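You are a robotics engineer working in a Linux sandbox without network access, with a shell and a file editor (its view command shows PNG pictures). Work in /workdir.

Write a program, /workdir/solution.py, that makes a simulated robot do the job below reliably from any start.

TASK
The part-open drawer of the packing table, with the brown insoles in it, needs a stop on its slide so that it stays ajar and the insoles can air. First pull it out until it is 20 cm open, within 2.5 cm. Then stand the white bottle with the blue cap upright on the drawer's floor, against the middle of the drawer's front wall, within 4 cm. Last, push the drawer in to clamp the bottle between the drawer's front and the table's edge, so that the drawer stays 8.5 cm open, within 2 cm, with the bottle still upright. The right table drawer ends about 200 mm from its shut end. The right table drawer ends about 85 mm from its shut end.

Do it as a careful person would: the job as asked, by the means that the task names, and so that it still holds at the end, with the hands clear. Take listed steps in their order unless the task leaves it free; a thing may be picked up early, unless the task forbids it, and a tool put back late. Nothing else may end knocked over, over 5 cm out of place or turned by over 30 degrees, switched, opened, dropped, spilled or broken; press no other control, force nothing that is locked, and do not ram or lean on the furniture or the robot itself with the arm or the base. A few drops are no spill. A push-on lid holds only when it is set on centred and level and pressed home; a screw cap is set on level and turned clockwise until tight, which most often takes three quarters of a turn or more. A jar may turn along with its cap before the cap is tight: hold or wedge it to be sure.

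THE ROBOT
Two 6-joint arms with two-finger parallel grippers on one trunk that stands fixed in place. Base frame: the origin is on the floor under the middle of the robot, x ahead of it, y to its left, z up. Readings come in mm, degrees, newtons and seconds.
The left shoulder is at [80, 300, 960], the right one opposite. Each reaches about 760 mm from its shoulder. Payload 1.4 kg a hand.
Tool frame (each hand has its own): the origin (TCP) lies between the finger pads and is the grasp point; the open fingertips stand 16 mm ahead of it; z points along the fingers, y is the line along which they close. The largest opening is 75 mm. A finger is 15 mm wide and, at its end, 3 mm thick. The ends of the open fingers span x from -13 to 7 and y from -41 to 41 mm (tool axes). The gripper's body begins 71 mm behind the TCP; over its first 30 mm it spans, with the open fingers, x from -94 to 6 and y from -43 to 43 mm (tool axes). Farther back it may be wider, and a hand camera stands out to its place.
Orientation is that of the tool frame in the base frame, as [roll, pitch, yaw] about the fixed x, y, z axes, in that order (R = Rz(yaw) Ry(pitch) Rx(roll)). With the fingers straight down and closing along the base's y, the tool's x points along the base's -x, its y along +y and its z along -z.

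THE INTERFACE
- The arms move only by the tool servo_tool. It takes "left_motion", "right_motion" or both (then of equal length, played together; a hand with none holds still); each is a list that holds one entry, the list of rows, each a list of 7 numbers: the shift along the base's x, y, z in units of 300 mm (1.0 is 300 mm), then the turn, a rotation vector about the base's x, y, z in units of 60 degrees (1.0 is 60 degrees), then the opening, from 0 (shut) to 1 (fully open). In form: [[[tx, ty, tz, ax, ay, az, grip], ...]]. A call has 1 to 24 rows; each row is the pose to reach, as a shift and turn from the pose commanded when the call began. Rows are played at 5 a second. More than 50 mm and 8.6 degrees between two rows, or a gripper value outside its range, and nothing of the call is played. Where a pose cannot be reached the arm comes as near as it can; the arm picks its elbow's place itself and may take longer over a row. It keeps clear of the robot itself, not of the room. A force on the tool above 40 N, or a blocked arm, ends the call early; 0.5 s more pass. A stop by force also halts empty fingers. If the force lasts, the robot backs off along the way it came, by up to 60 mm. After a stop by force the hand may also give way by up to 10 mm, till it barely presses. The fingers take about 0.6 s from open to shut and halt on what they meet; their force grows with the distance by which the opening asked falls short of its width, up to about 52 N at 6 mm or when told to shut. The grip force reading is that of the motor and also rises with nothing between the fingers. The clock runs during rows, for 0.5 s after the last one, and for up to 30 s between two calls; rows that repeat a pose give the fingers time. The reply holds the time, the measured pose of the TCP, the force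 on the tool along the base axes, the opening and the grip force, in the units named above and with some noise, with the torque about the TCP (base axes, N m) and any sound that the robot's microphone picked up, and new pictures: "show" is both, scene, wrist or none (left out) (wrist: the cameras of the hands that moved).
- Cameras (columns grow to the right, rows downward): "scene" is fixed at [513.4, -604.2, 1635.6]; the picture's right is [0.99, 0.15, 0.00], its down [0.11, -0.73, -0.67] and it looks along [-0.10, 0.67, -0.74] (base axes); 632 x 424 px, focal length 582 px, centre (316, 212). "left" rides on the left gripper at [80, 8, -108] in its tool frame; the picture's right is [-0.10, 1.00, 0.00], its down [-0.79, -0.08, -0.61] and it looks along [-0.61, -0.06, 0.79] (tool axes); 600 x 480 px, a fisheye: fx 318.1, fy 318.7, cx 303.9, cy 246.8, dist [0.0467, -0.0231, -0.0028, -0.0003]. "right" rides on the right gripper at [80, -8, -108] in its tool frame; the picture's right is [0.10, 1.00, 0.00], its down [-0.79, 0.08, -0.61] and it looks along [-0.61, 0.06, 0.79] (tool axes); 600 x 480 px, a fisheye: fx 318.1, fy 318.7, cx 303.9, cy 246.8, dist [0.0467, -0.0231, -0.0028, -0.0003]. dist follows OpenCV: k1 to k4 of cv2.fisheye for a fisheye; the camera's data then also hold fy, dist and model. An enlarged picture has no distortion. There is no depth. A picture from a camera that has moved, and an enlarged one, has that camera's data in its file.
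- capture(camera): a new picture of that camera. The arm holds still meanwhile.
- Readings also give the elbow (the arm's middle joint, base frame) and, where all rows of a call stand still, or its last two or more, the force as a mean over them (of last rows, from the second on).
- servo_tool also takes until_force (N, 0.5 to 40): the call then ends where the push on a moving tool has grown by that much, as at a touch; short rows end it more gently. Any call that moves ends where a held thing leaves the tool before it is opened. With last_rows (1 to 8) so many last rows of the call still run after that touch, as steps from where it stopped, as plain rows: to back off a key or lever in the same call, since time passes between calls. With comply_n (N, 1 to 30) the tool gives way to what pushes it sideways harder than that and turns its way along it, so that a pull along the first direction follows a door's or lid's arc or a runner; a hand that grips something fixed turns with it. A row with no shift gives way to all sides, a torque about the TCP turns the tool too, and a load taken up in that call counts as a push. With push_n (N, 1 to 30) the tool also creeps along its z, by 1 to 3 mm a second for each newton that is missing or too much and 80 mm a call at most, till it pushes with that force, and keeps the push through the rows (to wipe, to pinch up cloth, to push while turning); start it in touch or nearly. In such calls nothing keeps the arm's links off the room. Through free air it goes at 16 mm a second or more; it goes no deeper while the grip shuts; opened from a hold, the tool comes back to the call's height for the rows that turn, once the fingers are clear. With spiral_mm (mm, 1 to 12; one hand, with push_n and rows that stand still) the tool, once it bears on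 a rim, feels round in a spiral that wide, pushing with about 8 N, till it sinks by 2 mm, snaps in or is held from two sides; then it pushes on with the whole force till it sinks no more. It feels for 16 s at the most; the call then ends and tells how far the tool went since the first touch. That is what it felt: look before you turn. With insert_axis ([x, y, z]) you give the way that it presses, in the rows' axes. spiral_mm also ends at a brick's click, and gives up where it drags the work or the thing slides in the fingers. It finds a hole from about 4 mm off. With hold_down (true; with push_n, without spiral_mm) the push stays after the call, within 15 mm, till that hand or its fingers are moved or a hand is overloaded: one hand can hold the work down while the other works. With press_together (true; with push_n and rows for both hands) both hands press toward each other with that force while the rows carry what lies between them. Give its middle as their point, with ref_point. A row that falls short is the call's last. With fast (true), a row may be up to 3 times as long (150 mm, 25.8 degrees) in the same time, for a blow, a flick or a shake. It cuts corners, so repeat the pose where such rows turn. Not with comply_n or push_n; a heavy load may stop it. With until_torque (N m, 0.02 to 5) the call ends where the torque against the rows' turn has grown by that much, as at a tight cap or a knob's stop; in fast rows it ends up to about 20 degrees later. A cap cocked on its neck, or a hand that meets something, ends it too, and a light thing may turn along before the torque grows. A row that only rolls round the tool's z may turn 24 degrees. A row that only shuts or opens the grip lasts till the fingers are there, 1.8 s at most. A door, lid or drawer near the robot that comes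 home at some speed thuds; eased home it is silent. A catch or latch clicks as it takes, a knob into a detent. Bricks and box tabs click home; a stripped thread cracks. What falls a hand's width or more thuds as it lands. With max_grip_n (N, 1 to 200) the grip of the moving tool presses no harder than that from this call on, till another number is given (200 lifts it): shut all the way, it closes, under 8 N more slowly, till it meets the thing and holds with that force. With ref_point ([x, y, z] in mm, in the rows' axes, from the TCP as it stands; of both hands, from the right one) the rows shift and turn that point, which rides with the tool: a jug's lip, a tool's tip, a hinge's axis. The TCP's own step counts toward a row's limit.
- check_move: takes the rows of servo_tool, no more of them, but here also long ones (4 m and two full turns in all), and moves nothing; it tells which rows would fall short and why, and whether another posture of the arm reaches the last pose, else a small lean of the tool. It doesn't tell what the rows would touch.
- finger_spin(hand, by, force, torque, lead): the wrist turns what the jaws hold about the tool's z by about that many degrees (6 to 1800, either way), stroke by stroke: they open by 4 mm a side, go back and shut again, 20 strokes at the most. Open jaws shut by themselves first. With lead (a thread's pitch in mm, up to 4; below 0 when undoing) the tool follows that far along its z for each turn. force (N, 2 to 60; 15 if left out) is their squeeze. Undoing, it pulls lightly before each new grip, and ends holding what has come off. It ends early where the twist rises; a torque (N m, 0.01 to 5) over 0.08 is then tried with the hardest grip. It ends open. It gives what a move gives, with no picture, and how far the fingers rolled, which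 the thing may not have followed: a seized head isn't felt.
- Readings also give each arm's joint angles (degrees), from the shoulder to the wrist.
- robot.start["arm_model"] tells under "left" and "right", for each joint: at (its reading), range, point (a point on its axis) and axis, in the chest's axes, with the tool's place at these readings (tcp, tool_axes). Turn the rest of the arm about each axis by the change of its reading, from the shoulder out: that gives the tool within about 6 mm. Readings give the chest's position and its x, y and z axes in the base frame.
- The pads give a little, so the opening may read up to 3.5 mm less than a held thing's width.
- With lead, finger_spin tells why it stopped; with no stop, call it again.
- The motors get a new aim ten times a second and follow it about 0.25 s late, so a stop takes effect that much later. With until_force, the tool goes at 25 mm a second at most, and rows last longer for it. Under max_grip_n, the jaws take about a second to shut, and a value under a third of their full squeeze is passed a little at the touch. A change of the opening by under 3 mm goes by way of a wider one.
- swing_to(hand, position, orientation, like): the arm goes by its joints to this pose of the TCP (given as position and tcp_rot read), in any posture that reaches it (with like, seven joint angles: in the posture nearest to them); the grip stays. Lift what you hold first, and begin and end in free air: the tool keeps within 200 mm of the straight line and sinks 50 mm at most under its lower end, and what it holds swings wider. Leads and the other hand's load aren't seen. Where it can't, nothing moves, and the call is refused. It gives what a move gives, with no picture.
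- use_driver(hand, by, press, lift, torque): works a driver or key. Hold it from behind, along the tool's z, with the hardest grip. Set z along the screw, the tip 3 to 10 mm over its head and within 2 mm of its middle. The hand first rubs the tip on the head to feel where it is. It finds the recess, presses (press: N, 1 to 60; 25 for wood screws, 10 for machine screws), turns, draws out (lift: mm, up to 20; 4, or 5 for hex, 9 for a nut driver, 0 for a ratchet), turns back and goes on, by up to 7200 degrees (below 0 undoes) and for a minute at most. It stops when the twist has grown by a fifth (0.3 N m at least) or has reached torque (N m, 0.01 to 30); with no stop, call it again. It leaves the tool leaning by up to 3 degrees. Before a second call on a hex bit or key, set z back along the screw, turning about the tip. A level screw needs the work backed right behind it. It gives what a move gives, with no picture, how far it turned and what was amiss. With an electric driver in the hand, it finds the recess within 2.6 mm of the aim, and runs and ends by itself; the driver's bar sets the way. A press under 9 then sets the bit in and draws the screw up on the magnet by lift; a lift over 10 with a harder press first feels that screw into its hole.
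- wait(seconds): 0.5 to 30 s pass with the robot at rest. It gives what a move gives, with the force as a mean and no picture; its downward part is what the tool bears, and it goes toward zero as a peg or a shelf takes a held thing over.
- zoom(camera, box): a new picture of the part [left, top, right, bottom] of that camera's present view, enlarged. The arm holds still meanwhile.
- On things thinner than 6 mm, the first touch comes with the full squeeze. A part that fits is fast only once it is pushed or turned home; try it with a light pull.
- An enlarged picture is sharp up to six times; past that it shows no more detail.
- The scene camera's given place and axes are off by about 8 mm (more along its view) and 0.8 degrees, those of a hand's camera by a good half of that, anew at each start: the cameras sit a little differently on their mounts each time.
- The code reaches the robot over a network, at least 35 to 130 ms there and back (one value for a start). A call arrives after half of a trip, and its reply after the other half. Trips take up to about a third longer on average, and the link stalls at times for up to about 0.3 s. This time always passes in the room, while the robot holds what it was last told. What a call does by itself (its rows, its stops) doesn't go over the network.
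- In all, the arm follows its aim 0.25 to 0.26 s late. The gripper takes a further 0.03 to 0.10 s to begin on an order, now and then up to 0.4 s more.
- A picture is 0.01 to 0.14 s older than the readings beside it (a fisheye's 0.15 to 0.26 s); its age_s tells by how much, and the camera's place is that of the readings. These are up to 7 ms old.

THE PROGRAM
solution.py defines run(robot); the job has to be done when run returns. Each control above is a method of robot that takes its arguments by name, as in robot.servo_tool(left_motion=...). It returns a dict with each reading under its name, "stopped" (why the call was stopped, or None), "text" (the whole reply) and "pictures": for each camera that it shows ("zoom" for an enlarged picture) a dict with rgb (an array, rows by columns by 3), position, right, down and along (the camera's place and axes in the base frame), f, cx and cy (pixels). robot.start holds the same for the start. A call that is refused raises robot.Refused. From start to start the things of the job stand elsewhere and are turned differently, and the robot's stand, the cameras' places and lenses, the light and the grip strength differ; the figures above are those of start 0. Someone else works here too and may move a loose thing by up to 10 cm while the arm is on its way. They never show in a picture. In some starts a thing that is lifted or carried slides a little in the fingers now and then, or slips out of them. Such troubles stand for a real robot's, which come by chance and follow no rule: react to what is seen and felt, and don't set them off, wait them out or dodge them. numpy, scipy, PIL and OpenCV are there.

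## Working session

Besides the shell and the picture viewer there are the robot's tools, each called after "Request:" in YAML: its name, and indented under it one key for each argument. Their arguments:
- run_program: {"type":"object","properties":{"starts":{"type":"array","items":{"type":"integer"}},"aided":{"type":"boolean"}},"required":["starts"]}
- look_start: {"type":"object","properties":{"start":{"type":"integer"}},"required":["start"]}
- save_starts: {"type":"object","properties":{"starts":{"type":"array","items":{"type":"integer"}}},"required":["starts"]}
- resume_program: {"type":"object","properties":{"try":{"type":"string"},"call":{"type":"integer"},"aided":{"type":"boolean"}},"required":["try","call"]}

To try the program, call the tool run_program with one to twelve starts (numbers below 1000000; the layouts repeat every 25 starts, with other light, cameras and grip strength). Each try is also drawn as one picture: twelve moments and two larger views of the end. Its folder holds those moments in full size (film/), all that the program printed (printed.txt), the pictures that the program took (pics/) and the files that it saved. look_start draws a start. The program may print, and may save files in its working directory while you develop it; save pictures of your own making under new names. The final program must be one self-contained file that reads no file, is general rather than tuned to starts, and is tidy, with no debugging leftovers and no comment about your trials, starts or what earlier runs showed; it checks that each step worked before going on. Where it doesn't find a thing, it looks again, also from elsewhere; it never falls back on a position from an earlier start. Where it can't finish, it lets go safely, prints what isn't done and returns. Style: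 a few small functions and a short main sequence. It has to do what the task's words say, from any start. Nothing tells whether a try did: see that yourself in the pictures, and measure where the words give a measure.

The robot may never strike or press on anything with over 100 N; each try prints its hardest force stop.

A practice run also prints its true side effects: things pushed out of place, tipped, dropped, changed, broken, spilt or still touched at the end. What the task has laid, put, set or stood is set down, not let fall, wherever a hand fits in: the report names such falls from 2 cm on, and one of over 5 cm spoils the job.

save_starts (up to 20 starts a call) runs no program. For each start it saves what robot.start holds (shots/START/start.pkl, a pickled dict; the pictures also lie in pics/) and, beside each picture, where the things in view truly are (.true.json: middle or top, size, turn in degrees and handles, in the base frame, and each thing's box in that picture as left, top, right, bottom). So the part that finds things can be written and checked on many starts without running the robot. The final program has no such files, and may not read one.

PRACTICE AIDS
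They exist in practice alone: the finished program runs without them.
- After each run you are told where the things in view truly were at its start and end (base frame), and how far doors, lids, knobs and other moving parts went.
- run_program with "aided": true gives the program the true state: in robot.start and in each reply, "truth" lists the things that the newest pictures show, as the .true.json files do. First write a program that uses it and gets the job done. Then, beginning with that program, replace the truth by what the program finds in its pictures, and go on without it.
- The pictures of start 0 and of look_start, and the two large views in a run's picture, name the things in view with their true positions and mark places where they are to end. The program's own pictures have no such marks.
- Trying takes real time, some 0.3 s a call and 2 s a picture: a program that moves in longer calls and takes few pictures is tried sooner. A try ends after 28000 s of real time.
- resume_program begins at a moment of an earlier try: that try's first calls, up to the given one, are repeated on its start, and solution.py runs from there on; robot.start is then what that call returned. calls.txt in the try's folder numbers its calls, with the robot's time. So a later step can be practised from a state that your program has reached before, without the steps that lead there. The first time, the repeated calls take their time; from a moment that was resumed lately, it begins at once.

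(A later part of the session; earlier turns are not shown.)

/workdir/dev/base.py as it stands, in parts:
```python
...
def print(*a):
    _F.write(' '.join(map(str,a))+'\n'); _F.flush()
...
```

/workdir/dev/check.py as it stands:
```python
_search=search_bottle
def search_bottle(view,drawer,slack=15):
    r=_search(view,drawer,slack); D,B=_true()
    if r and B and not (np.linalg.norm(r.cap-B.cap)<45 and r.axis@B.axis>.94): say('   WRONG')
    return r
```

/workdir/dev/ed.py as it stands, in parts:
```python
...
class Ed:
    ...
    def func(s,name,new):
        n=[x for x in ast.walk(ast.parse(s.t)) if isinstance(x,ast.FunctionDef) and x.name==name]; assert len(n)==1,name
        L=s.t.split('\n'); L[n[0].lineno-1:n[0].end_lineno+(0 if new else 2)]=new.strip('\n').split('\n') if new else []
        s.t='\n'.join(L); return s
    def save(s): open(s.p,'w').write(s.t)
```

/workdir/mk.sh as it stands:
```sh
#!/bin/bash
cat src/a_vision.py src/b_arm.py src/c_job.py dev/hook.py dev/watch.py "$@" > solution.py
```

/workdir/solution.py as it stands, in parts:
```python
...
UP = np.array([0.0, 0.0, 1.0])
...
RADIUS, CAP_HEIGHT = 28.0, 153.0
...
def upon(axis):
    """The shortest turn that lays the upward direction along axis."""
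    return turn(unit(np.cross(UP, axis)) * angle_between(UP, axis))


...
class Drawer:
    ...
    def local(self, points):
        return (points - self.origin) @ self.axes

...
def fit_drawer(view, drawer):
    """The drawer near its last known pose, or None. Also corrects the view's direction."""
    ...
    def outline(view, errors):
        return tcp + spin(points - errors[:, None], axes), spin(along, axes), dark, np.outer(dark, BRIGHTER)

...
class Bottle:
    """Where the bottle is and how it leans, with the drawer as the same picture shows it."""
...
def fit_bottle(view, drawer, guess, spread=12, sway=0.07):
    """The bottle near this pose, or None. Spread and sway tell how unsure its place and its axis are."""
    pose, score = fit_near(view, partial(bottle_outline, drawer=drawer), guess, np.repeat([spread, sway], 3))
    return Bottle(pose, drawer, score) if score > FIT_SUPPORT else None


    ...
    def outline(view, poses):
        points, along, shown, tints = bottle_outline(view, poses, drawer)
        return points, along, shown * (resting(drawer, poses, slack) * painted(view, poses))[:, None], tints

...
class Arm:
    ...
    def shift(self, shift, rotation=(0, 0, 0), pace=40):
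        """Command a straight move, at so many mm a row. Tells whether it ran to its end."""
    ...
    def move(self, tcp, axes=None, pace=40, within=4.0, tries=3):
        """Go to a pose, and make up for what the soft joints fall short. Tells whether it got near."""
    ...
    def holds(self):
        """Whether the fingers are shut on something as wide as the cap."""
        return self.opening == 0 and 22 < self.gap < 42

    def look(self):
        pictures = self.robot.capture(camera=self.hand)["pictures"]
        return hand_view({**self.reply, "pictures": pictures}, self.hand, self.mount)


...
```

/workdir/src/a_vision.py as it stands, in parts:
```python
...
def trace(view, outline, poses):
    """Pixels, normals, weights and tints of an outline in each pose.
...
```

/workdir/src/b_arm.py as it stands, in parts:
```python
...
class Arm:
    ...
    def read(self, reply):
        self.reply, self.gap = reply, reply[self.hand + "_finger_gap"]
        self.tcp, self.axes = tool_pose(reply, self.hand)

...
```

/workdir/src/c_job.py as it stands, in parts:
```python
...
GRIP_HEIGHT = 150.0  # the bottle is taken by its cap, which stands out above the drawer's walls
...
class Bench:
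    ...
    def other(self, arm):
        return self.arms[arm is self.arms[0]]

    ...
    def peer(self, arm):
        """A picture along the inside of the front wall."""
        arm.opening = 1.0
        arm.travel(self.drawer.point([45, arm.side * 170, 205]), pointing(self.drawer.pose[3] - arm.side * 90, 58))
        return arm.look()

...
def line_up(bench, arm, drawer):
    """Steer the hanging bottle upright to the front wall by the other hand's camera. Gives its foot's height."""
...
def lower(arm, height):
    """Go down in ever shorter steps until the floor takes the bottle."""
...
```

```bash
cd /workdir && for r in 028_start2 028_start38; do echo "=== $r"; awk '/>> line_up/{p=1} />> let_go/{if(p){q=1};p=0} p{print} q&&/true cap/{print; q=0}' runs/$r/trace.txt | grep -v capture | grep -v ' R t .* gap 74' | sed 's/ t [0-9.]* / /; s/gap.*//; s/abs err.*//; s/  */ /g' | cut -c1-150 | tail -n +22 | head -90; done
```

```text
=== 028_start2
 drawer 0.29 [417.1 78.2 701.4 -0.1 196.4] err [-5.9 -1.8 -2.6 -0.1 -3.9] fix [ 0.6 -2. 3. ] 0.7 s
 fit_bottle 0.25 cap [ 71.9 -5.7 197.4] foot [67. 2.6 44.7] tilt 4 | true cap [ 68. -3. 198.] foot [68. 5.1 45.2] 
137 L 5 d [-26.9 -1. -14.7] [-3.1 -1.8 -0. ] -> [464.5, 82.8, 878.4] [-175.4, 62.2, 158.7] F [4.0, -1.6, -4.1] 
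138 L 2 d [-1.5 -4.1 3.6] [-0.9 -1. -0.1] -> [463.3, 77.8, 881.6] [-174.1, 63.7, 159.6] F [3.2, -0.1, -3.6] 
 fit_bottle 0.23 cap [ 45.9 -7.1 183.5] foot [46.4 -5.6 30.6] tilt 1 | true cap [ 42. -2. 183.] foot [48.1 -4. 30.1] 
140 L 3 d [-12.9 0.9 -8.6] [-0.6 0.2 0. ] -> [449.8, 78.6, 872.3] [-173.3, 63.7, 160.5] F [3.8, -1.1, -4.0] 
 fit_bottle 0.22 cap [ 33. -17.6 182.2] foot [ 27.4 -22.8 29.3] tilt 3 | true cap [ 29. -1. 174.] foot [35.1 -3. 21.1] 
142 L 3 d [ -5. 0.1 -11.3] [ 1.9 -2.1 -0. ] -> [445.5, 76.4, 872.1] [-178.1, 66.3, 156.3] F [0.6, 0.2, 0.9] 
143 L 3 d [ -0.7 2.3 -11.1] [ 1. 1.1 -0.1] -> [446.5, 78.6, 863.9] [-179.1, 65.9, 155.4] F [0.5, -0.9, -0.7] 
 fit_bottle 0.22 cap [ 28.8 -21.3 176.9] foot [ 29.4 -26.9 24. ] tilt 2 | true cap [ 25. -2. 166.] foot [39.4 0.1 13.7] 
>> lower 20.2236901799439
145 L 4 d [ -0. -0. -10.] [0. 0. 0.] -> [447.8, 78.7, 854.7] [-179.1, 65.8, 155.4] F [0.9, -0.9, 0.3] 
146 L 3 d [-0. -0. -5.5] [0. 0. 0.] -> [447.6, 77.9, 852.2] [-178.9, 66.5, 155.5] F [0.4, -1.2, 1.9] 
147 L 3 d [-0. -0. -4.3] [0. 0. 0.] -> [449.9, 77.6, 852.0] [-178.6, 67.4, 155.8] F [-1.4, -0.4, 1.3] 
148 L 3 d [-0. -0. -4.2] [0. 0. 0.] -> [451.5, 75.8, 851.7] [-178.3, 68.3, 156.0] F [-2.0, 1.5, 3.4] 
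149 L 3 d [-0. -0. -4.] [0. 0. 0.] -> [453.7, 74.7, 851.5] [-178.1, 69.1, 156.2] F [-1.5, 0.0, 2.5] 
150 L 2 d [-0. -0. -3.9] [0. 0. 0.] -> [455.6, 74.0, 851.3] [-177.8, 69.9, 156.5] F [-1.2, 0.7, 4.4] 
 fit_bottle 0.3 cap [ 62. -7.2 153. ] foot [ 63.2 -10.3 0.1] tilt 1 | true cap [ 62. -12. 153.] foot [ 62. -12. 0.] 
>> line_up
 drawer 0.31 [418.6 77.9 700.8 -0.2 197.7] err [-4.4 -2.1 -3.2 -0.2 -2.6] fix [ 0.7 -2.7 2.8] 0.8 s
 fit_bottle 0.26 cap [ 61.2 -0.3 188.8] foot [66.9 1.2 35.9] tilt 2 | true cap [ 58. 4. 187.] foot [68.2 4. 34.3] 
181 L 4 d [-16.2 0.3 -5.9] [-0.5 2.1 0. ] -> [479.9, 77.2, 896.2] [-177.5, 59.4, 157.5] F [2.8, -2.6, -2.9] 
182 L 2 d [-4.1 1.8 -2.4] [ 0.2 0.5 -0.2] -> [476.9, 78.6, 896.4] [-177.3, 59.1, 157.7] F [3.3, -1.5, -3.2] 
 fit_bottle 0.26 cap [ 45.8 1.5 185.4] foot [46.8 0.8 32.4] tilt 0 | true cap [ 42. 5. 183.] foot [48.2 2.9 30.1] 
184 L 4 d [-12.8 0.4 -10.4] [0.2 0.4 0. ] -> [463.5, 80.7, 887.1] [-178.2, 58.6, 157.1] F [3.2, -1.6, -3.7] 
 fit_bottle 0.2 cap [ 34. -6.4 181.4] foot [ 27.6 -11.4 28.6] tilt 3 | true cap [ 29. 7. 175.] foot [33.1 7. 22.1] 
186 L 3 d [ -6. -1.7 -10.6] [ 1.9 -2.4 0. ] -> [458.7, 77.8, 885.2] [178.0, 61.0, 154.1] F [1.3, 0.5, -0.2] 
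187 L 3 d [-1.2 1.2 -8.7] [ 1.1 0.6 -0.3] -> [458.2, 78.2, 880.1] [176.1, 61.1, 151.8] F [0.0, 0.4, 1.1] 
 fit_bottle 0.21 cap [ 30.3 -8.4 175.9] foot [ 29.7 -10.2 23. ] tilt 1 | true cap [ 25. 5. 168.] foot [37.4 9.1 15.6] 
>> lower 21.530753756827238
189 L 4 d [ -0. -0. -10.] [0. 0. 0.] -> [459.3, 77.9, 871.4] [176.1, 61.1, 151.8] F [0.9, -0.6, 0.8] 
190 L 3 d [-0. -0. -6.4] [0. 0. 0.] -> [459.5, 77.6, 866.8] [176.1, 61.2, 151.8] F [1.4, 0.6, 1.7] 
191 L 3 d [-0. -0. -4.1] [0. 0. 0.] -> [459.9, 77.2, 866.7] [176.0, 61.8, 151.8] F [-0.8, 1.5, 2.4] 
192 L 3 d [-0. -0. -4.1] [0. 0. 0.] -> [462.3, 75.0, 866.7] [176.1, 62.7, 151.8] F [-1.9, 0.6, 3.3] 
193 L 3 d [-0. -0. -4.1] [0. 0. 0.] -> [464.7, 73.5, 866.6] [176.1, 63.5, 151.9] F [-1.9, 1.1, 4.0] 
194 L 3 d [-0. -0. -4.] [0. 0. 0.] -> [467.6, 72.0, 866.8] [176.2, 64.5, 151.9] F [-0.6, 1.2, 4.6] 
195 L 3 d [-0. -0. -4.1] [0. 0. 0.] -> [469.1, 71.0, 867.0] [176.2, 65.2, 152.0] F [-0.4, 1.0, 5.8] 
196 L 3 d [-0. -0. -4.2] [0. 0. 0.] -> [471.6, 69.4, 866.7] [176.3, 66.3, 152.1] F [-1.8, 1.5, 4.8] 
197 L 3 d [-0. -0. -4.1] [0. 0. 0.] -> [473.6, 68.4, 866.7] [176.4, 67.1, 152.2] F [-0.7, 1.1, 5.3] 
198 L 3 d [-0. -0. -4.1] [0. 0. 0.] -> [475.8, 67.2, 866.7] [176.4, 67.9, 152.2] F [-1.4, 0.8, 7.1] 
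199 L 3 d [-0. -0. -4.1] [0. 0. 0.] -> [478.0, 66.7, 866.7] [176.3, 68.8, 152.2] F [-2.1, 0.9, 7.4] 
200 L 3 d [-0. -0. -4.1] [0. 0. 0.] -> [480.1, 65.2, 866.4] [176.4, 69.7, 152.3] F [-2.2, 1.1, 7.6] 
201 L 2 d [-0. -0. -3.9] [0. 0. 0.] -> [481.8, 64.0, 866.4] [176.5, 70.6, 152.5] F [-1.1, 0.5, 8.3] 
 fit_bottle 0.04 None | true cap [ 90. -20. 153.] foot [ 90. -20. 0.] 
>> line_up
 drawer 0.28 [422.2 77. 701.1 -0.2 199.6] err [-0.8 -3. -2.9 -0.2 -0.6] fix [ 0.6 -4.3 2.8] 0.9 s
 fit_bottle 0.24 cap [ 67.1 -1.4 195.9] foot [69.1 4.2 43. ] tilt 2 | true cap [ 68. -1. 195.] foot [68. 5.2 42.1] 
233 L 5 d [-22.1 -1.5 -13. ] [-2.1 0.8 0. ] -> [467.1, 76.6, 884.7] [-174.8, 59.8, 159.8] F [3.2, -1.7, -6.4] 
234 L 2 d [-0.9 2.4 -2.7] [0.1 0.2 0.1] -> [465.7, 78.5, 882.0] [-174.7, 59.8, 159.9] F [3.7, -2.1, -1.5] 
 fit_bottle 0.24 cap [ 44.2 -4.8 182.6] foot [43.9 -4.5 29.6] tilt 0 | true cap [ 44. -3. 182.] foot [44. -3. 29.] 
236 L 3 d [-11.2 0.6 -7.6] [-0.1 -0.1 0. ] -> [454.6, 80.4, 873.2] [-175.1, 59.6, 159.4] F [3.5, -1.0, -3.1] 
 fit_bottle 0.18 cap [ 34.7 -12.9 178.4] foot [ 29.8 -19. 25.6] tilt 3 | true cap [ 34. 0. 173.] foot [34. 2. 20.] 
238 L 3 d [-6.7 -1.3 -7.6] [ 2.3 -1.8 -0. ] -> [449.1, 77.9, 871.5] [-179.9, 61.2, 155.4] F [2.1, -0.3, -1.8] 
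239 L 2 d [-1.2 1.2 -5.9] [ 0.7 0.6 -0.2] -> [449.1, 78.1, 870.8] [179.7, 61.2, 155.0] F [-0.5, -0.1, -0.9] 
 fit_bottle 0.21 cap [ 28. -18.2 183.5] foot [ 30. -23.6 30.6] tilt 2 | true cap [ 28. -2. 172.] foot [34.1 2.1 19.2] 
>> lower 25.583166292015562
241 L 4 d [ -0. -0. -10.] [0. 0. 0.] -> [449.4, 79.0, 861.5] [179.6, 61.4, 154.9] F [0.3, -0.2, 1.5] 
242 L 4 d [-0. -0. -8.1] [0. 0. 0.] -> [449.9, 78.8, 855.3] [179.6, 61.5, 154.9] F [0.6, -0.7, -1.1] 
243 L 3 d [-0. -0. -5.] [0. 0. 0.] -> [451.0, 78.1, 853.6] [179.7, 62.2, 155.0] F [-0.6, 0.5, -1.8] 
244 L 3 d [-0. -0. -4.2] [0. 0. 0.] -> [451.9, 76.5, 853.2] [179.8, 62.7, 155.1] F [-0.6, 0.4, 2.9] 
245 L 2 d [-0. -0. -4.] [0. 0. 0.] -> [454.4, 75.7, 852.9] [-180.0, 63.5, 155.3] F [-0.8, 2.1, 2.5] 
 fit_bottle 0.31 cap [ 45. -0.7 153.6] foot [40.8 -2.8 0.7] tilt 2 | true cap [ 43. -4. 153.] foot [43. -4. 0.] 
=== 028_start38
 fit_bottle 0.26 cap [ 65.8 -0.9 199.1] foot [65.2 1.2 46.1] tilt 1 | true cap [ 67. -2. 198.] foot [67. -2. 45.] 
123 L 5 d [-20.8 -0. -16.1] [-0.8 -0.3 0. ] -> [520.0, 34.9, 863.4] [-178.8, 58.8, 151.1] F [3.1, -0.2, -3.1] 
124 L 3 d [ 2.1 -4.5 12.3] [-1. -1.7 0.1] -> [522.0, 31.3, 870.1] [-178.8, 60.3, 151.1] F [1.8, -0.6, -3.8] 
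 fit_bottle 0.24 cap [ 46.2 1.9 177.5] foot [46.3 3.1 24.5] tilt 0 | true cap [ 47. 1. 176.] foot [47. -1.1 23. ] 
126 L 3 d [-13.2 -1.1 -2.5] [-0.5 0. 0. ] -> [509.7, 28.7, 869.8] [-178.5, 60.6, 151.0] F [3.7, -1.1, -3.7] 
 fit_bottle 0.21 cap [ 33.2 -12.5 186.2] foot [ 30.5 -19.2 33.3] tilt 3 | true cap [ 35. -2. 176.] foot [35. -4.1 23. ] 
128 L 4 d [ -5.2 1.5 -15.3] [ 2.5 -1. 0. ] -> [506.5, 28.9, 867.2] [177.1, 61.7, 147.2] F [3.2, -1.8, -1.6] 
129 L 3 d [ -2. 1.3 -12.7] [ 1.3 1. -0. ] -> [504.7, 30.1, 857.4] [175.8, 60.6, 146.2] F [2.0, 0.2, 0.1] 
 fit_bottle 0.21 cap [ 29.4 -10.6 175.1] foot [ 30.4 -15.6 22.2] tilt 2 | true cap [ 30. -1. 164.] foot [34.1 3.1 11.1] 
>> lower 19.17510914738159
131 L 4 d [-0. -0. -9.6] [0. 0. 0.] -> [505.1, 30.0, 849.2] [175.8, 60.6, 146.1] F [0.9, -0.5, 0.1] 
132 L 3 d [-0. -0. -5.5] [0. 0. 0.] -> [506.0, 29.1, 846.9] [175.7, 61.3, 146.1] F [-0.4, 0.8, 1.3] 
133 L 3 d [-0. -0. -4.3] [0. 0. 0.] -> [507.8, 27.6, 846.7] [175.7, 62.0, 146.0] F [1.3, -0.2, 2.1] 
134 L 3 d [-0. -0. -4.2] [0. 0. 0.] -> [509.9, 26.2, 847.0] [175.6, 62.8, 146.0] F [1.3, -0.2, 0.4] 
135 L 3 d [-0. -0. -4.4] [0. 0. 0.] -> [511.6, 25.4, 846.6] [175.6, 63.5, 146.0] F [0.2, 0.9, 2.6] 
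136 L 3 d [-0. -0. -4.2] [0. 0. 0.] -> [513.9, 24.1, 846.4] [175.5, 64.4, 145.9] F [-1.0, 1.0, 2.7] 
137 L 3 d [-0. -0. -4.1] [0. 0. 0.] -> [515.5, 22.2, 846.2] [175.4, 65.3, 145.8] F [-0.5, 0.3, 3.4] 
138 L 2 d [-0. -0. -4.] [0. 0. 0.] -> [517.3, 21.1, 846.2] [175.4, 66.0, 145.7] F [-1.2, 1.0, 4.8] 
 fit_bottle 0.3 cap [ 60.6 -4.3 152.2] foot [59.7 -5.5 -0.8] tilt 1 | true cap [ 61. -13. 153.] foot [ 61. -13. 0.] 
>> line_up
 drawer 0.29 [471.5 29.4 704.5 1.1 198. ] err [-0.5 -0.6 0.5 1.1 -2.7] fix [ 0.3 2. -0.1] 0.8 s
 fit_bottle 0.27 cap [ 68.7 -1.8 200.4] foot [68.9 0. 47.4] tilt 1 | true cap [ 71. -3. 200.] foot [71. -3. 47.] 
185 L 5 d [-23.7 0.3 -17.4] [-0.7 0.1 0. ] -> [523.3, 33.4, 879.2] [-179.3, 60.1, 150.4] F [4.5, -0.9, -3.5] 
186 L 2 d [-1.1 -2.4 -3. ] [-0.6 -0.2 0.3] -> [523.6, 31.6, 880.6] [-178.5, 60.8, 151.2] F [2.0, -0.1, -2.3] 
 fit_bottle 0.23 cap [ 48.5 0.8 187. ] foot [48.6 1.7 34. ] tilt 0 | true cap [ 49. 0. 186.] foot [51.1 -2.1 33. ] 
188 L 4 d [-15.4 -0.9 -12. ] [-0.3 0.1 0. ] -> [506.6, 30.5, 864.3] [-178.2, 60.8, 151.5] F [0.1, 1.2, -2.7] 
189 L 2 d [1.6 0.2 4.3] [-0.2 -0. -0. ] -> [506.7, 30.2, 866.9] [-178.2, 61.0, 151.5] F [2.2, -0.5, -5.6] 
 fit_bottle 0.22 cap [ 30.1 -8.7 182. ] foot [ 28.7 -13.6 29.1] tilt 2 | true cap [ 32. -1. 172.] foot [34.1 -5.1 19.1] 
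>> lower 24.66894605097272
191 L 4 d [ -0. -0. -10.] [0. 0. 0.] -> [509.6, 28.2, 870.5] [-177.5, 62.2, 152.2] F [0.0, -0.2, 1.4] 
192 L 4 d [ -0. -0. -10.] [0. 0. 0.] -> [510.3, 28.5, 862.3] [-177.6, 62.3, 152.3] F [0.7, -0.7, -0.5] 
193 L 4 d [ -0. -0. -10.] [0. 0. 0.] -> [510.0, 28.8, 852.2] [-177.6, 62.2, 152.3] F [0.8, 0.0, 1.5] 
194 L 3 d [-0. -0. -5.] [0. 0. 0.] -> [510.8, 28.3, 847.7] [-177.5, 62.4, 152.3] F [0.2, -0.6, 0.7] 
195 L 2 d [-0. -0. -2.7] [0. 0. 0.] -> [511.7, 27.6, 847.7] [-177.5, 62.9, 152.4] F [1.1, -0.5, 0.4] 
 fit_bottle 0.3 cap [ 39.8 -1.5 150.9] foot [41.4 -3. -2.1] tilt 1 | true cap [ 42. -11. 153.] foot [ 42. -11. 0.] 
```

```bash
cd /workdir && cat dev/f2.py; cat dev/off.py | head -60; ls dev; ls runs | wc -l; ls runs/*/fits.pkl | wc -l
```

```text
import sys; sys.path[:0]=['src','dev']
from fits import *
ims=[]
for a in sys.argv[1:]:
    run,ns=a.split(':'); F={(str(f['n'])+('d' if f['fn']=='fit_drawer' else '')):f for f in records(run)}
    ims+=[cv2.resize(picture(F[n]),(420,330),interpolation=cv2.INTER_AREA) for n in ns.split(',')]
save(ims,3)
import sys,json,cv2,pickle,numpy as np
exec(''.join(open(f'/workdir/src/{f}.py').read() for f in('a_vision','b_arm','c_job')))
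np.set_printoptions(precision=1,suppress=True,linewidth=200)
S=pickle.load(open('/workdir/shots/0/start.pkl','rb'))
def load(run,name):
    j=json.load(open(f'runs/{run}/pics/{name}.json')); j['rgb']=cv2.imread(f'runs/{run}/pics/{name}.png')[...,::-1].copy(); return j
def reply(run,name,gap=75):
    h=name[4:]; p=load(run,name); t0,a0=tool_pose(S,h); v0=View(S['pictures'][h]); v=View(p)
    ax=v.axes@v0.axes.T@a0; tcp=v.place-ax@a0.T@(v0.place-t0)
    return {'pictures':{h:p},h+'_position':tcp,h+'_tcp_rot':Rotation.from_matrix(ax).as_euler('xyz',degrees=True),h+'_finger_gap':gap}
def hview(run,name,gap=75):
    h=name[4:]; return hand_view(reply(run,name,gap),h,mount_error(reply(run,'000_'+h),h))
def drawn(v,b,box=(200,40,460,340),k=1.3):
    im=cv2.resize(v.rgb[box[1]:box[3],box[0]:box[2],::-1],None,fx=k,fy=k,interpolation=cv2.INTER_CUBIC)
    if b:
        px,_,sh,_=trace(v,partial(bottle_outline,drawer=b.drawer),np.r_[b.cap,b.axis])
        for p in px[0][sh[0]>.2]: cv2.circle(im,tuple(((p-box[:2]+.5)*k).astype(int)),1,(0,0,255),-1)
    return im
R.pkl
RF.pkl
base.py
bench.pkl
bench.py
cam.py
check.py
data.py
drop.py
drop2.py
e1.py
e2.py
e3.py
e4.py
e5.py
e6.py
e7.py
ed.py
ev.py
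evd.py
f2.py
fits.py
hook.py
hs.py
kin.py
mont.py
mounts.pkl
o1.py
off.py
oracle.py
plan.py
plan2.py
push.py
retry.py
s.sh
sheet.py
show.py
sim.py
sum.py
sway.py
t1.py
t10.py
t11.py
t12.py
t13.py
t14.py
t15.py
t2.py
t3.py
t4.py
t5.py
t6.py
t7.py
t8.py
t9.py
v1.py
v2.py
watch.py
104
67
```

```bash
cd /workdir && cat dev/fits.py && python dev/f2.py 028_start2:66,68,70,73 028_start38:127,130; ls -t *.png | head -3
```

```text
import sys; sys.path[:0]=['src','dev']
from t1 import *
from functools import partial
def thing(r,name): return ([t for t in r.get('truth',[]) if t['name']==name]+[None])[0]
def records(run):
    L=dict(pickle.load(open(f'runs/{run}/log.pkl','rb')))
    for f in pickle.load(open(f'runs/{run}/fits.pkl','rb')):
        r=L[f['n']]; cam=list(r['pictures'])[0]; v=View(r['pictures'][cam])
        v.place,v.axes,v.pivot,v.slack=f['place'],f['axes'],f['pivot'],f['slack']; v.free=np.unpackbits(f['free'])[:v.free.size].reshape(v.free.shape).astype(np.float32)
        b,l,d=thing(r,'sole wash bottle'),thing(r,'lid'),thing(r,'right table drawer')
        f.update(view=v,cam=cam,run=run,B=b and l and Bottle([*l['centre'],*(np.array(l['centre'])-b['centre'])],None),D=d and Drawer(true_drawer([d])))
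        yield f
def picture(f,pose=None,k=1):
    v=f['view']; pose=f['pose'] if pose is None else pose
    o=drawer_outline if f['fn']=='fit_drawer' else partial(bottle_outline,drawer=Drawer(f['drawer']))
    im=cv2.resize((v.rgb*(0.6+0.4*v.free[...,None])).astype(np.uint8),None,fx=k,fy=k,interpolation=cv2.INTER_CUBIC)
    if pose is not None: draw(v,o,pose,k,im)
    cv2.putText(im,f"{f['run']} {f['n']} {f['cam']} {f['fn']} {f['score']}",(4,14),0,.5,(255,255,0),1)
    return im
if __name__=='__main__':
    run=sys.argv[1]; want=sys.argv[2:]
    F={(str(f['n'])+('d' if f['fn']=='fit_drawer' else '')):f for f in records(run)}
    save([picture(F[w]) for w in want],3 if len(want)>4 else 2)ls: cannot access '*.png': No such file or directory
```

```bash
cd /workdir && grep -n "def save" -A8 dev/t1.py dev/base.py 2>/dev/null | head -20; ls -t /tmp/*.png dev/*.png 2>/dev/null | head -3
```

```text
dev/t1.py:14:def save(ims,cols=3,out='pics/a.png'):
dev/t1.py-15-    h=max(i.shape[0] for i in ims); w=max(i.shape[1] for i in ims)
dev/t1.py-16-    S=np.zeros((h*((len(ims)+cols-1)//cols),w*cols,3),np.uint8)
dev/t1.py-17-    for k,i in enumerate(ims): S[k//cols*h:k//cols*h+i.shape[0],k%cols*w:k%cols*w+i.shape[1]]=i
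dev/t1.py-18-    cv2.imwrite(out,S[:,:,::-1])
dev/t1.py-19-def true_drawer(T):
dev/t1.py-20-    t=[x for x in T if x['name']=='right table drawer'][0]; h=t['handles'][0]
dev/t1.py-21-    return np.array([h[0]-V.HANDLE[0],h[1],704,0,t['now']])
dev/t1.py-22-if __name__=='__main__':
```

View /workdir/pics/a.png

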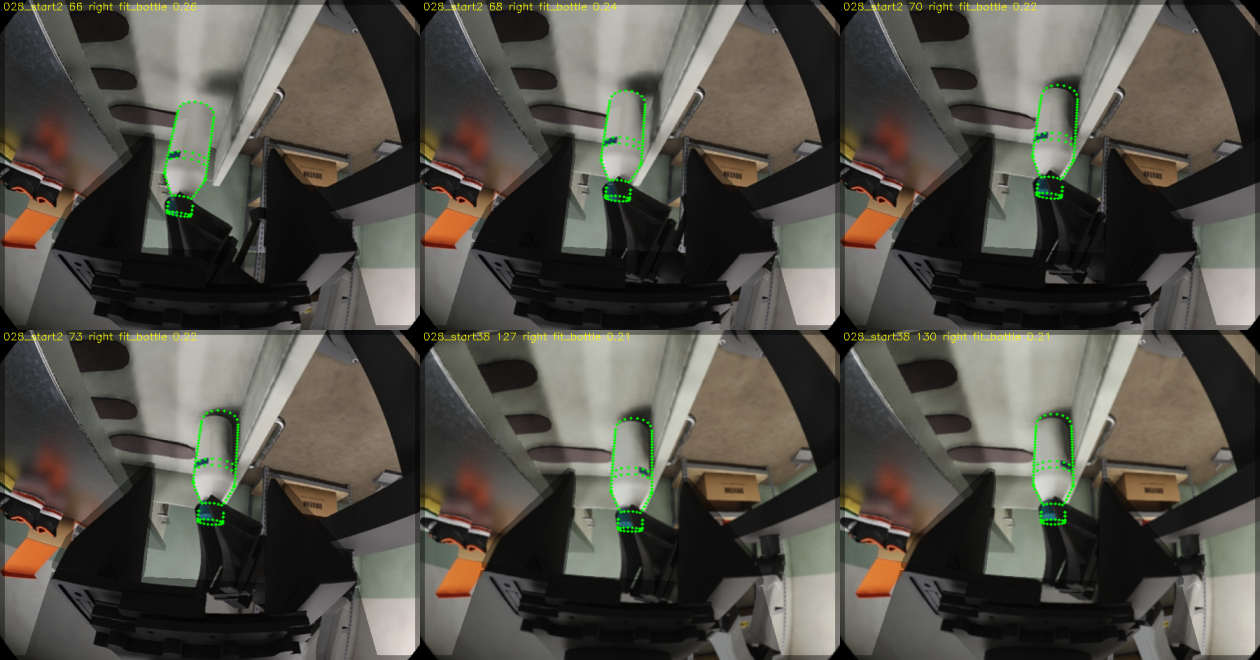

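```bash
cd /workdir && cat > dev/lu.py <<'E'
import re,glob,sys,numpy as np
np.set_printoptions(precision=1,suppress=True,linewidth=200)
def vecs(l): return [np.array(s.replace(',',' ').split(),float) for s in re.findall(r'\[([-\d\. ,]+)\]',l)]
rows={}; seqs=[]
for p in sorted(sum([glob.glob(f'runs/{g}*/trace.txt') for g in sys.argv[1:]],[])):
    L=open(p).read().split('\n'); i=0
    while i<len(L):
        if L[i].startswith('>> line_up'):
            k=0; i+=1; s=dict(run=p.split('/')[1],fits=[],low=[])
            while i<len(L) and not L[i].startswith('>>'):
                if 'fit_bottle' in L[i] and 'true cap' in L[i] and 'None' not in L[i]:
                    c,f,tc,tf=vecs(L[i])[:4]; rows.setdefault(k,[]).append(np.r_[c-tc,f-tf]); s['fits'].append((c,f,tc,tf))
                if 'fit_bottle' in L[i]: k+=1
                i+=1
            if i<len(L) and L[i].startswith('>> lower'):
                s['h']=float(L[i].split()[-1]); i+=1
                while not L[i].startswith('>>'):
                    v=vecs(L[i]); s['low'].append((v[0][2],v[2],v[3],v[4])); i+=1
                j=i
                while j<len(L) and 'true cap' not in L[j]: j+=1
                if j<len(L): s['end']=vecs(L[j].split('true cap')[1])[1]
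                seqs.append(s)
        else: i+=1
for k,r in rows.items(): r=np.array(r); print(k,len(r),'mean',r.mean(0),'sd',r.std(0),'max',np.abs(r).max(0))
for s in seqs:
    if s['fits'] and 'end' in s:
        z=[l[1][2] for l in s['low']]
        print(s['run'],'h',round(s['h']),'true',s['fits'][-1][3],'cap',s['fits'][-1][2][0],'steps',' '.join(f"{-l[0]:.0f}:{a-b:.1f}" for l,a,b in zip(s['low'][1:],z,z[1:])),'end',s['end'][:2])
E
python dev/lu.py 02
```

```text
0 41 mean [-0.4  0.6  1.2 -0.6 -0.   1.1] sd [2.5 4.2 1.2 1.4 2.6 1.3] max [ 7.4 12.   3.6  5.1  5.9  3.7]
1 41 mean [ 0.   0.3  1.2 -0.6 -0.2  1.2] sd [2.2 4.  0.9 1.4 2.1 0.9] max [ 7.  10.5  3.   5.3  4.8  3. ]
2 40 mean [ 0.2 -0.8  4.  -2.9 -1.1  4.1] sd [ 2.3  9.4  2.7  2.6 14.   2.8] max [ 7.5 20.3 10.2 11.2 29.7 10.3]
3 38 mean [ 0.4 -1.2  5.7 -4.2 -1.5  5.6] sd [ 2.2 11.4  3.2  2.6 19.4  3.1] max [ 6.6 19.3 11.5 12.4 40.  11.4]
020_start35 h 27 true [33. -1. 20.] cap 33.0 steps 10:6.2 8:8.5 4:1.2 4:0.3 end [43. -7.]
020_start38 h 23 true [32.  2. 21.] cap 30.0 steps 8:5.0 5:3.7 3:1.8 2:1.9 2:0.5 end [35.  3.]
020_start42 h 18 true [35.1 -6.  20.1] cap 29.0 steps 4:4.2 2:0.1 end [ 34. -14.]
020_start48 h 23 true [33.  5. 21.] cap 31.0 steps 10:9.0 6:5.9 2:2.5 2:-0.1 end [38.  1.]
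020_start49 h 20 true [34.1  6.1 19.1] cap 30.0 steps 8:2.9 6:5.4 4:3.3 2:3.3 2:0.5 end [35.  7.]
020_start5 h 25 true [34.1 -2.1 23.2] cap 30.0 steps 7:6.1 4:4.8 2:0.9 end [35. -2.]
020_start9 h 19 true [ 35.1 -18.2  12.6] cap 29.0 steps 6:3.9 4:0.4 4:0.1 4:0.2 4:0.2 end [46. -4.]
021_start42 h 20 true [33.1 -8.  19.1] cap 29.0 steps 6:7.0 2:0.2 end [ 34. -13.]
021_start44 h 21 true [33.1  3.2 21.2] cap 29.0 steps 4:3.7 2:2.4 2:0.0 end [34.  3.]
021_start48 h 22 true [32.1  1.9 19.1] cap 30.0 steps 10:9.2 5:5.2 3:1.6 2:0.1 end [35. -2.]
021_start6 h 25 true [ 40.4 -18.3  21. ] cap 22.0 steps 10:8.3 6:3.4 4:0.2 end [ 46. -14.]
023_start36 h 23 true [32.  -1.1 19.1] cap 34.0 steps 10:9.6 6:5.8 3:0.7 end [33. -5.]
023_start39 h 16 true [33.1  9.3 16.3] cap 29.0 steps 4:0.3 end [36. 18.]
023_start47 h 19 true [35.1 -0.1 19.2] cap 29.0 steps 5:5.6 2:0.8 end [34. -6.]
023_start6 h 19 true [34.1  7.2 12.5] cap 28.0 steps 5:0.7 4:0.2 4:0.4 4:0.3 end [46. -3.]
023_start9 h 22 true [33.  -2.1 20.1] cap 31.0 steps 8:8.6 4:3.5 2:0.7 end [33. -5.]
024_start35 h 22 true [33.1  5.1 17.1] cap 29.0 steps 6:5.4 4:1.2 end [38.  2.]
024_start36 h 16 true [ 34.2 -16.3  16.3] cap 28.0 steps 6:3.0 4:0.2 4:0.3 4:0.1 end [ 45. -17.]
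024_start41 h 20 true [32.  -8.1 17. ] cap 32.0 steps 7:3.1 6:3.2 4:2.4 3:2.8 2:0.0 end [ 35. -10.]
024_start48 h 23 true [33.1  0.9 19.1] cap 29.0 steps 10:9.6 6:5.9 3:1.8 2:-0.2 end [35. -5.]
024_start6 h 24 true [33.1  5.1 23.2] cap 29.0 steps 9:9.7 5:4.2 2:2.4 2:0.2 end [36.  9.]
024_start9 h 22 true [34.2 -9.3 20.5] cap 28.0 steps 7:7.0 3:2.0 2:0.4 end [34. -7.]
025_start47 h 19 true [33.1  4.1 17.1] cap 29.0 steps 5:5.5 2:1.7 2:-0.2 end [36.  8.]
025_start48 h 19 true [32.   0.9 18.1] cap 32.0 steps 8:5.0 5:5.4 3:2.8 2:0.2 end [32.  1.]
025_start8 h 19 true [35.1 -1.  17.1] cap 29.0 steps 7:2.7 6:6.3 2:1.5 2:0.1 end [34.  1.]
027_start110 h 22 true [32.1  0.9 20. ] cap 30.0 steps 7:7.1 3:2.3 2:1.3 2:-0.2 end [35. -3.]
027_start414 h 21 true [45.9  2.  27. ] cap 48.0 steps 8:6.6 4:2.9 3:2.4 2:1.7 2:-0.1 end [37. -4.]
027_start516 h 25 true [34.1 -2.  20.1] cap 30.0 steps 9:8.5 5:4.0 3:0.2 end [37. -4.]
028_start12 h 20 true [34.1  1.1 17.1] cap 30.0 steps 9:2.6 7:8.4 3:2.6 2:0.0 end [38.  8.]
028_start2 h 19 true [38.4  5.1 12.6] cap 26.0 steps 5:1.9 4:0.2 4:0.1 4:0.0 4:0.1 4:0.3 4:0.0 end [ 68. -11.]
028_start2 h 20 true [39.4  0.1 13.7] cap 25.0 steps 6:2.5 4:0.2 4:0.3 4:0.2 4:0.2 end [ 62. -12.]
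028_start2 h 22 true [37.4  9.1 15.6] cap 25.0 steps 6:4.6 4:0.1 4:0.0 4:0.1 4:-0.2 4:-0.2 4:0.3 4:0.0 4:0.0 4:0.0 4:0.3 4:0.0 end [ 90. -20.]
028_start2 h 26 true [34.1  2.1 19.2] cap 28.0 steps 8:6.2 5:1.7 4:0.4 4:0.3 end [43. -4.]
028_start21 h 23 true [33.1  8.1 22.1] cap 29.0 steps 9:8.8 4:2.9 3:2.3 2:0.6 end [36. 13.]
028_start3 h 21 true [32.  4. 19.] cap 32.0 steps 8:4.5 6:4.9 4:3.1 2:2.1 2:0.2 end [34.  4.]
028_start38 h 21 true [41.5 -2.9 18.2] cap 23.0 steps 8:2.9 7:2.6 5:4.6 3:1.4 2:-0.1 end [51.  4.]
028_start38 h 19 true [34.1  3.1 11.1] cap 30.0 steps 6:2.3 4:0.2 4:-0.3 4:0.4 4:0.2 4:0.2 4:0.0 end [ 61. -13.]
028_start38 h 25 true [34.1 -5.1 19.1] cap 32.0 steps 10:8.2 10:10.1 5:4.5 3:0.0 end [ 42. -11.]
028_start42 h 18 true [33.1 -7.  14.1] cap 29.0 steps 8:3.9 6:6.2 3:1.0 end [38. -4.]
028_start7 h 21 true [32.   5.1 14.1] cap 32.0 steps 8:4.1 6:2.8 4:1.9 3:0.2 end [38.  1.]
028_start8 h 18 true [36.1 -4.  22.1] cap 30.0 steps 5:4.0 3:2.3 2:0.2 end [37. -8.]
```

```bash
cd /workdir && cat dev/ed.py && cat > /tmp/e.py <<'E'
import sys; sys.path.insert(0,'dev')
from ed import Ed
e=Ed('src/c_job.py')
e.func('line_up','''def line_up(bench, arm, drawer):
    """Steer the hanging bottle upright to the front wall by the other hand's camera. Gives its foot's height.

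    The last look is taken short of the wall, before the bottle's shadow merges with its outline.
    """
    first = bench.peer(bench.other(arm))
    seen = fit_drawer(first, bench.drawer) or bench.drawer
    offset = seen.origin - drawer.origin + (CAP_HEIGHT - GRIP_HEIGHT) * UP
    for step, (x, height, sway) in enumerate(((58, 36, 0.18), (46, 27, 0.06), (RADIUS + 2, 16, 0.04))):
        view = bench.other(arm).look() if step else first
        view.place, view.axes = first.place, first.axes
        guess = np.r_[arm.tcp + offset, UP]
        bottle = fit_bottle(view, seen, guess, 8, sway) or Bottle(guess, seen)
        offset = (offset + bottle.cap - arm.tcp) / 2
        way = [x - seen.local(bottle.cap)[0], -drawer.local(arm.tcp)[1], height - seen.local(bottle.foot)[2]]
        if arm.holds():
            arm.move(arm.tcp + drawer.axes @ way, upon(bottle.axis).T @ arm.axes, pace=8, within=3, tries=2)
    return seen.local(arm.tcp + offset)[2] - CAP_HEIGHT
''')
e.func('lower','''def lower(arm, height):
    """Go down in ever shorter steps until the floor takes the bottle, so that the hand no longer follows."""
    floor, stalled = arm.tcp[2] - height, False
    for _ in range(16):
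        above = arm.tcp[2] - floor
        step = np.clip(above / 2, 2.5, 10)
        if above < -15 or not arm.holds() or not arm.shift(-step * UP, pace=4):
            return
        followed = (floor + above - arm.tcp[2]) / step
        if followed < 0.4 and above < 8 or followed < 0.2 and stalled:
            return
        stalled = followed < 0.2
''')
e.save()
E
python /tmp/e.py && ./mk.sh dev/check.py && python -c "import ast;ast.parse(open('solution.py').read())" && grep -n "def line_up" -A38 src/c_job.py
```

```text
import ast
class Ed:
    def __init__(s,p): s.p=p; s.t=open(p).read()
    def rep(s,a,b):
        assert s.t.count(a)==1,(s.t.count(a),a); s.t=s.t.replace(a,b); return s
    def func(s,name,new):
        n=[x for x in ast.walk(ast.parse(s.t)) if isinstance(x,ast.FunctionDef) and x.name==name]; assert len(n)==1,name
        L=s.t.split('\n'); L[n[0].lineno-1:n[0].end_lineno+(0 if new else 2)]=new.strip('\n').split('\n') if new else []
        s.t='\n'.join(L); return s
    def save(s): open(s.p,'w').write(s.t)
209:def line_up(bench, arm, drawer):
210-    """Steer the hanging bottle upright to the front wall by the other hand's camera. Gives its foot's height.
211-
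212-    The last look is taken short of the wall, before the bottle's shadow merges with its outline.
213-    """
214-    first = bench.peer(bench.other(arm))
215-    seen = fit_drawer(first, bench.drawer) or bench.drawer
216-    offset = seen.origin - drawer.origin + (CAP_HEIGHT - GRIP_HEIGHT) * UP
217-    for step, (x, height, sway) in enumerate(((58, 36, 0.18), (46, 27, 0.06), (RADIUS + 2, 16, 0.04))):
218-        view = bench.other(arm).look() if step else first
219-        view.place, view.axes = first.place, first.axes
220-        guess = np.r_[arm.tcp + offset, UP]
221-        bottle = fit_bottle(view, seen, guess, 8, sway) or Bottle(guess, seen)
222-        offset = (offset + bottle.cap - arm.tcp) / 2
223-        way = [x - seen.local(bottle.cap)[0], -drawer.local(arm.tcp)[1], height - seen.local(bottle.foot)[2]]
224-        if arm.holds():
225-            arm.move(arm.tcp + drawer.axes @ way, upon(bottle.axis).T @ arm.axes, pace=8, within=3, tries=2)
226-    return seen.local(arm.tcp + offset)[2] - CAP_HEIGHT
227-
228-
229-def lower(arm, height):
230-    """Go down in ever shorter steps until the floor takes the bottle, so that the hand no longer follows."""
231-    floor, stalled = arm.tcp[2] - height, False
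232-    for _ in range(16):
233-        above = arm.tcp[2] - floor
234-        step = np.clip(above / 2, 2.5, 10)
235-        if above < -15 or not arm.holds() or not arm.shift(-step * UP, pace=4):
236-            return
237-        followed = (floor + above - arm.tcp[2]) / step
238-        if followed < 0.4 and above < 8 or followed < 0.2 and stalled:
239-            return
240-        stalled = followed < 0.2
241-
242-
243-def let_go(arm):
244-    """Open the fingers, draw them off the cap and park."""
245-    arm.grip(0.9)
246-    arm.move(arm.tcp - 30 * arm.axes[:, 2] + 50 * UP, pace=20, tries=1)
247-    arm.park()
```

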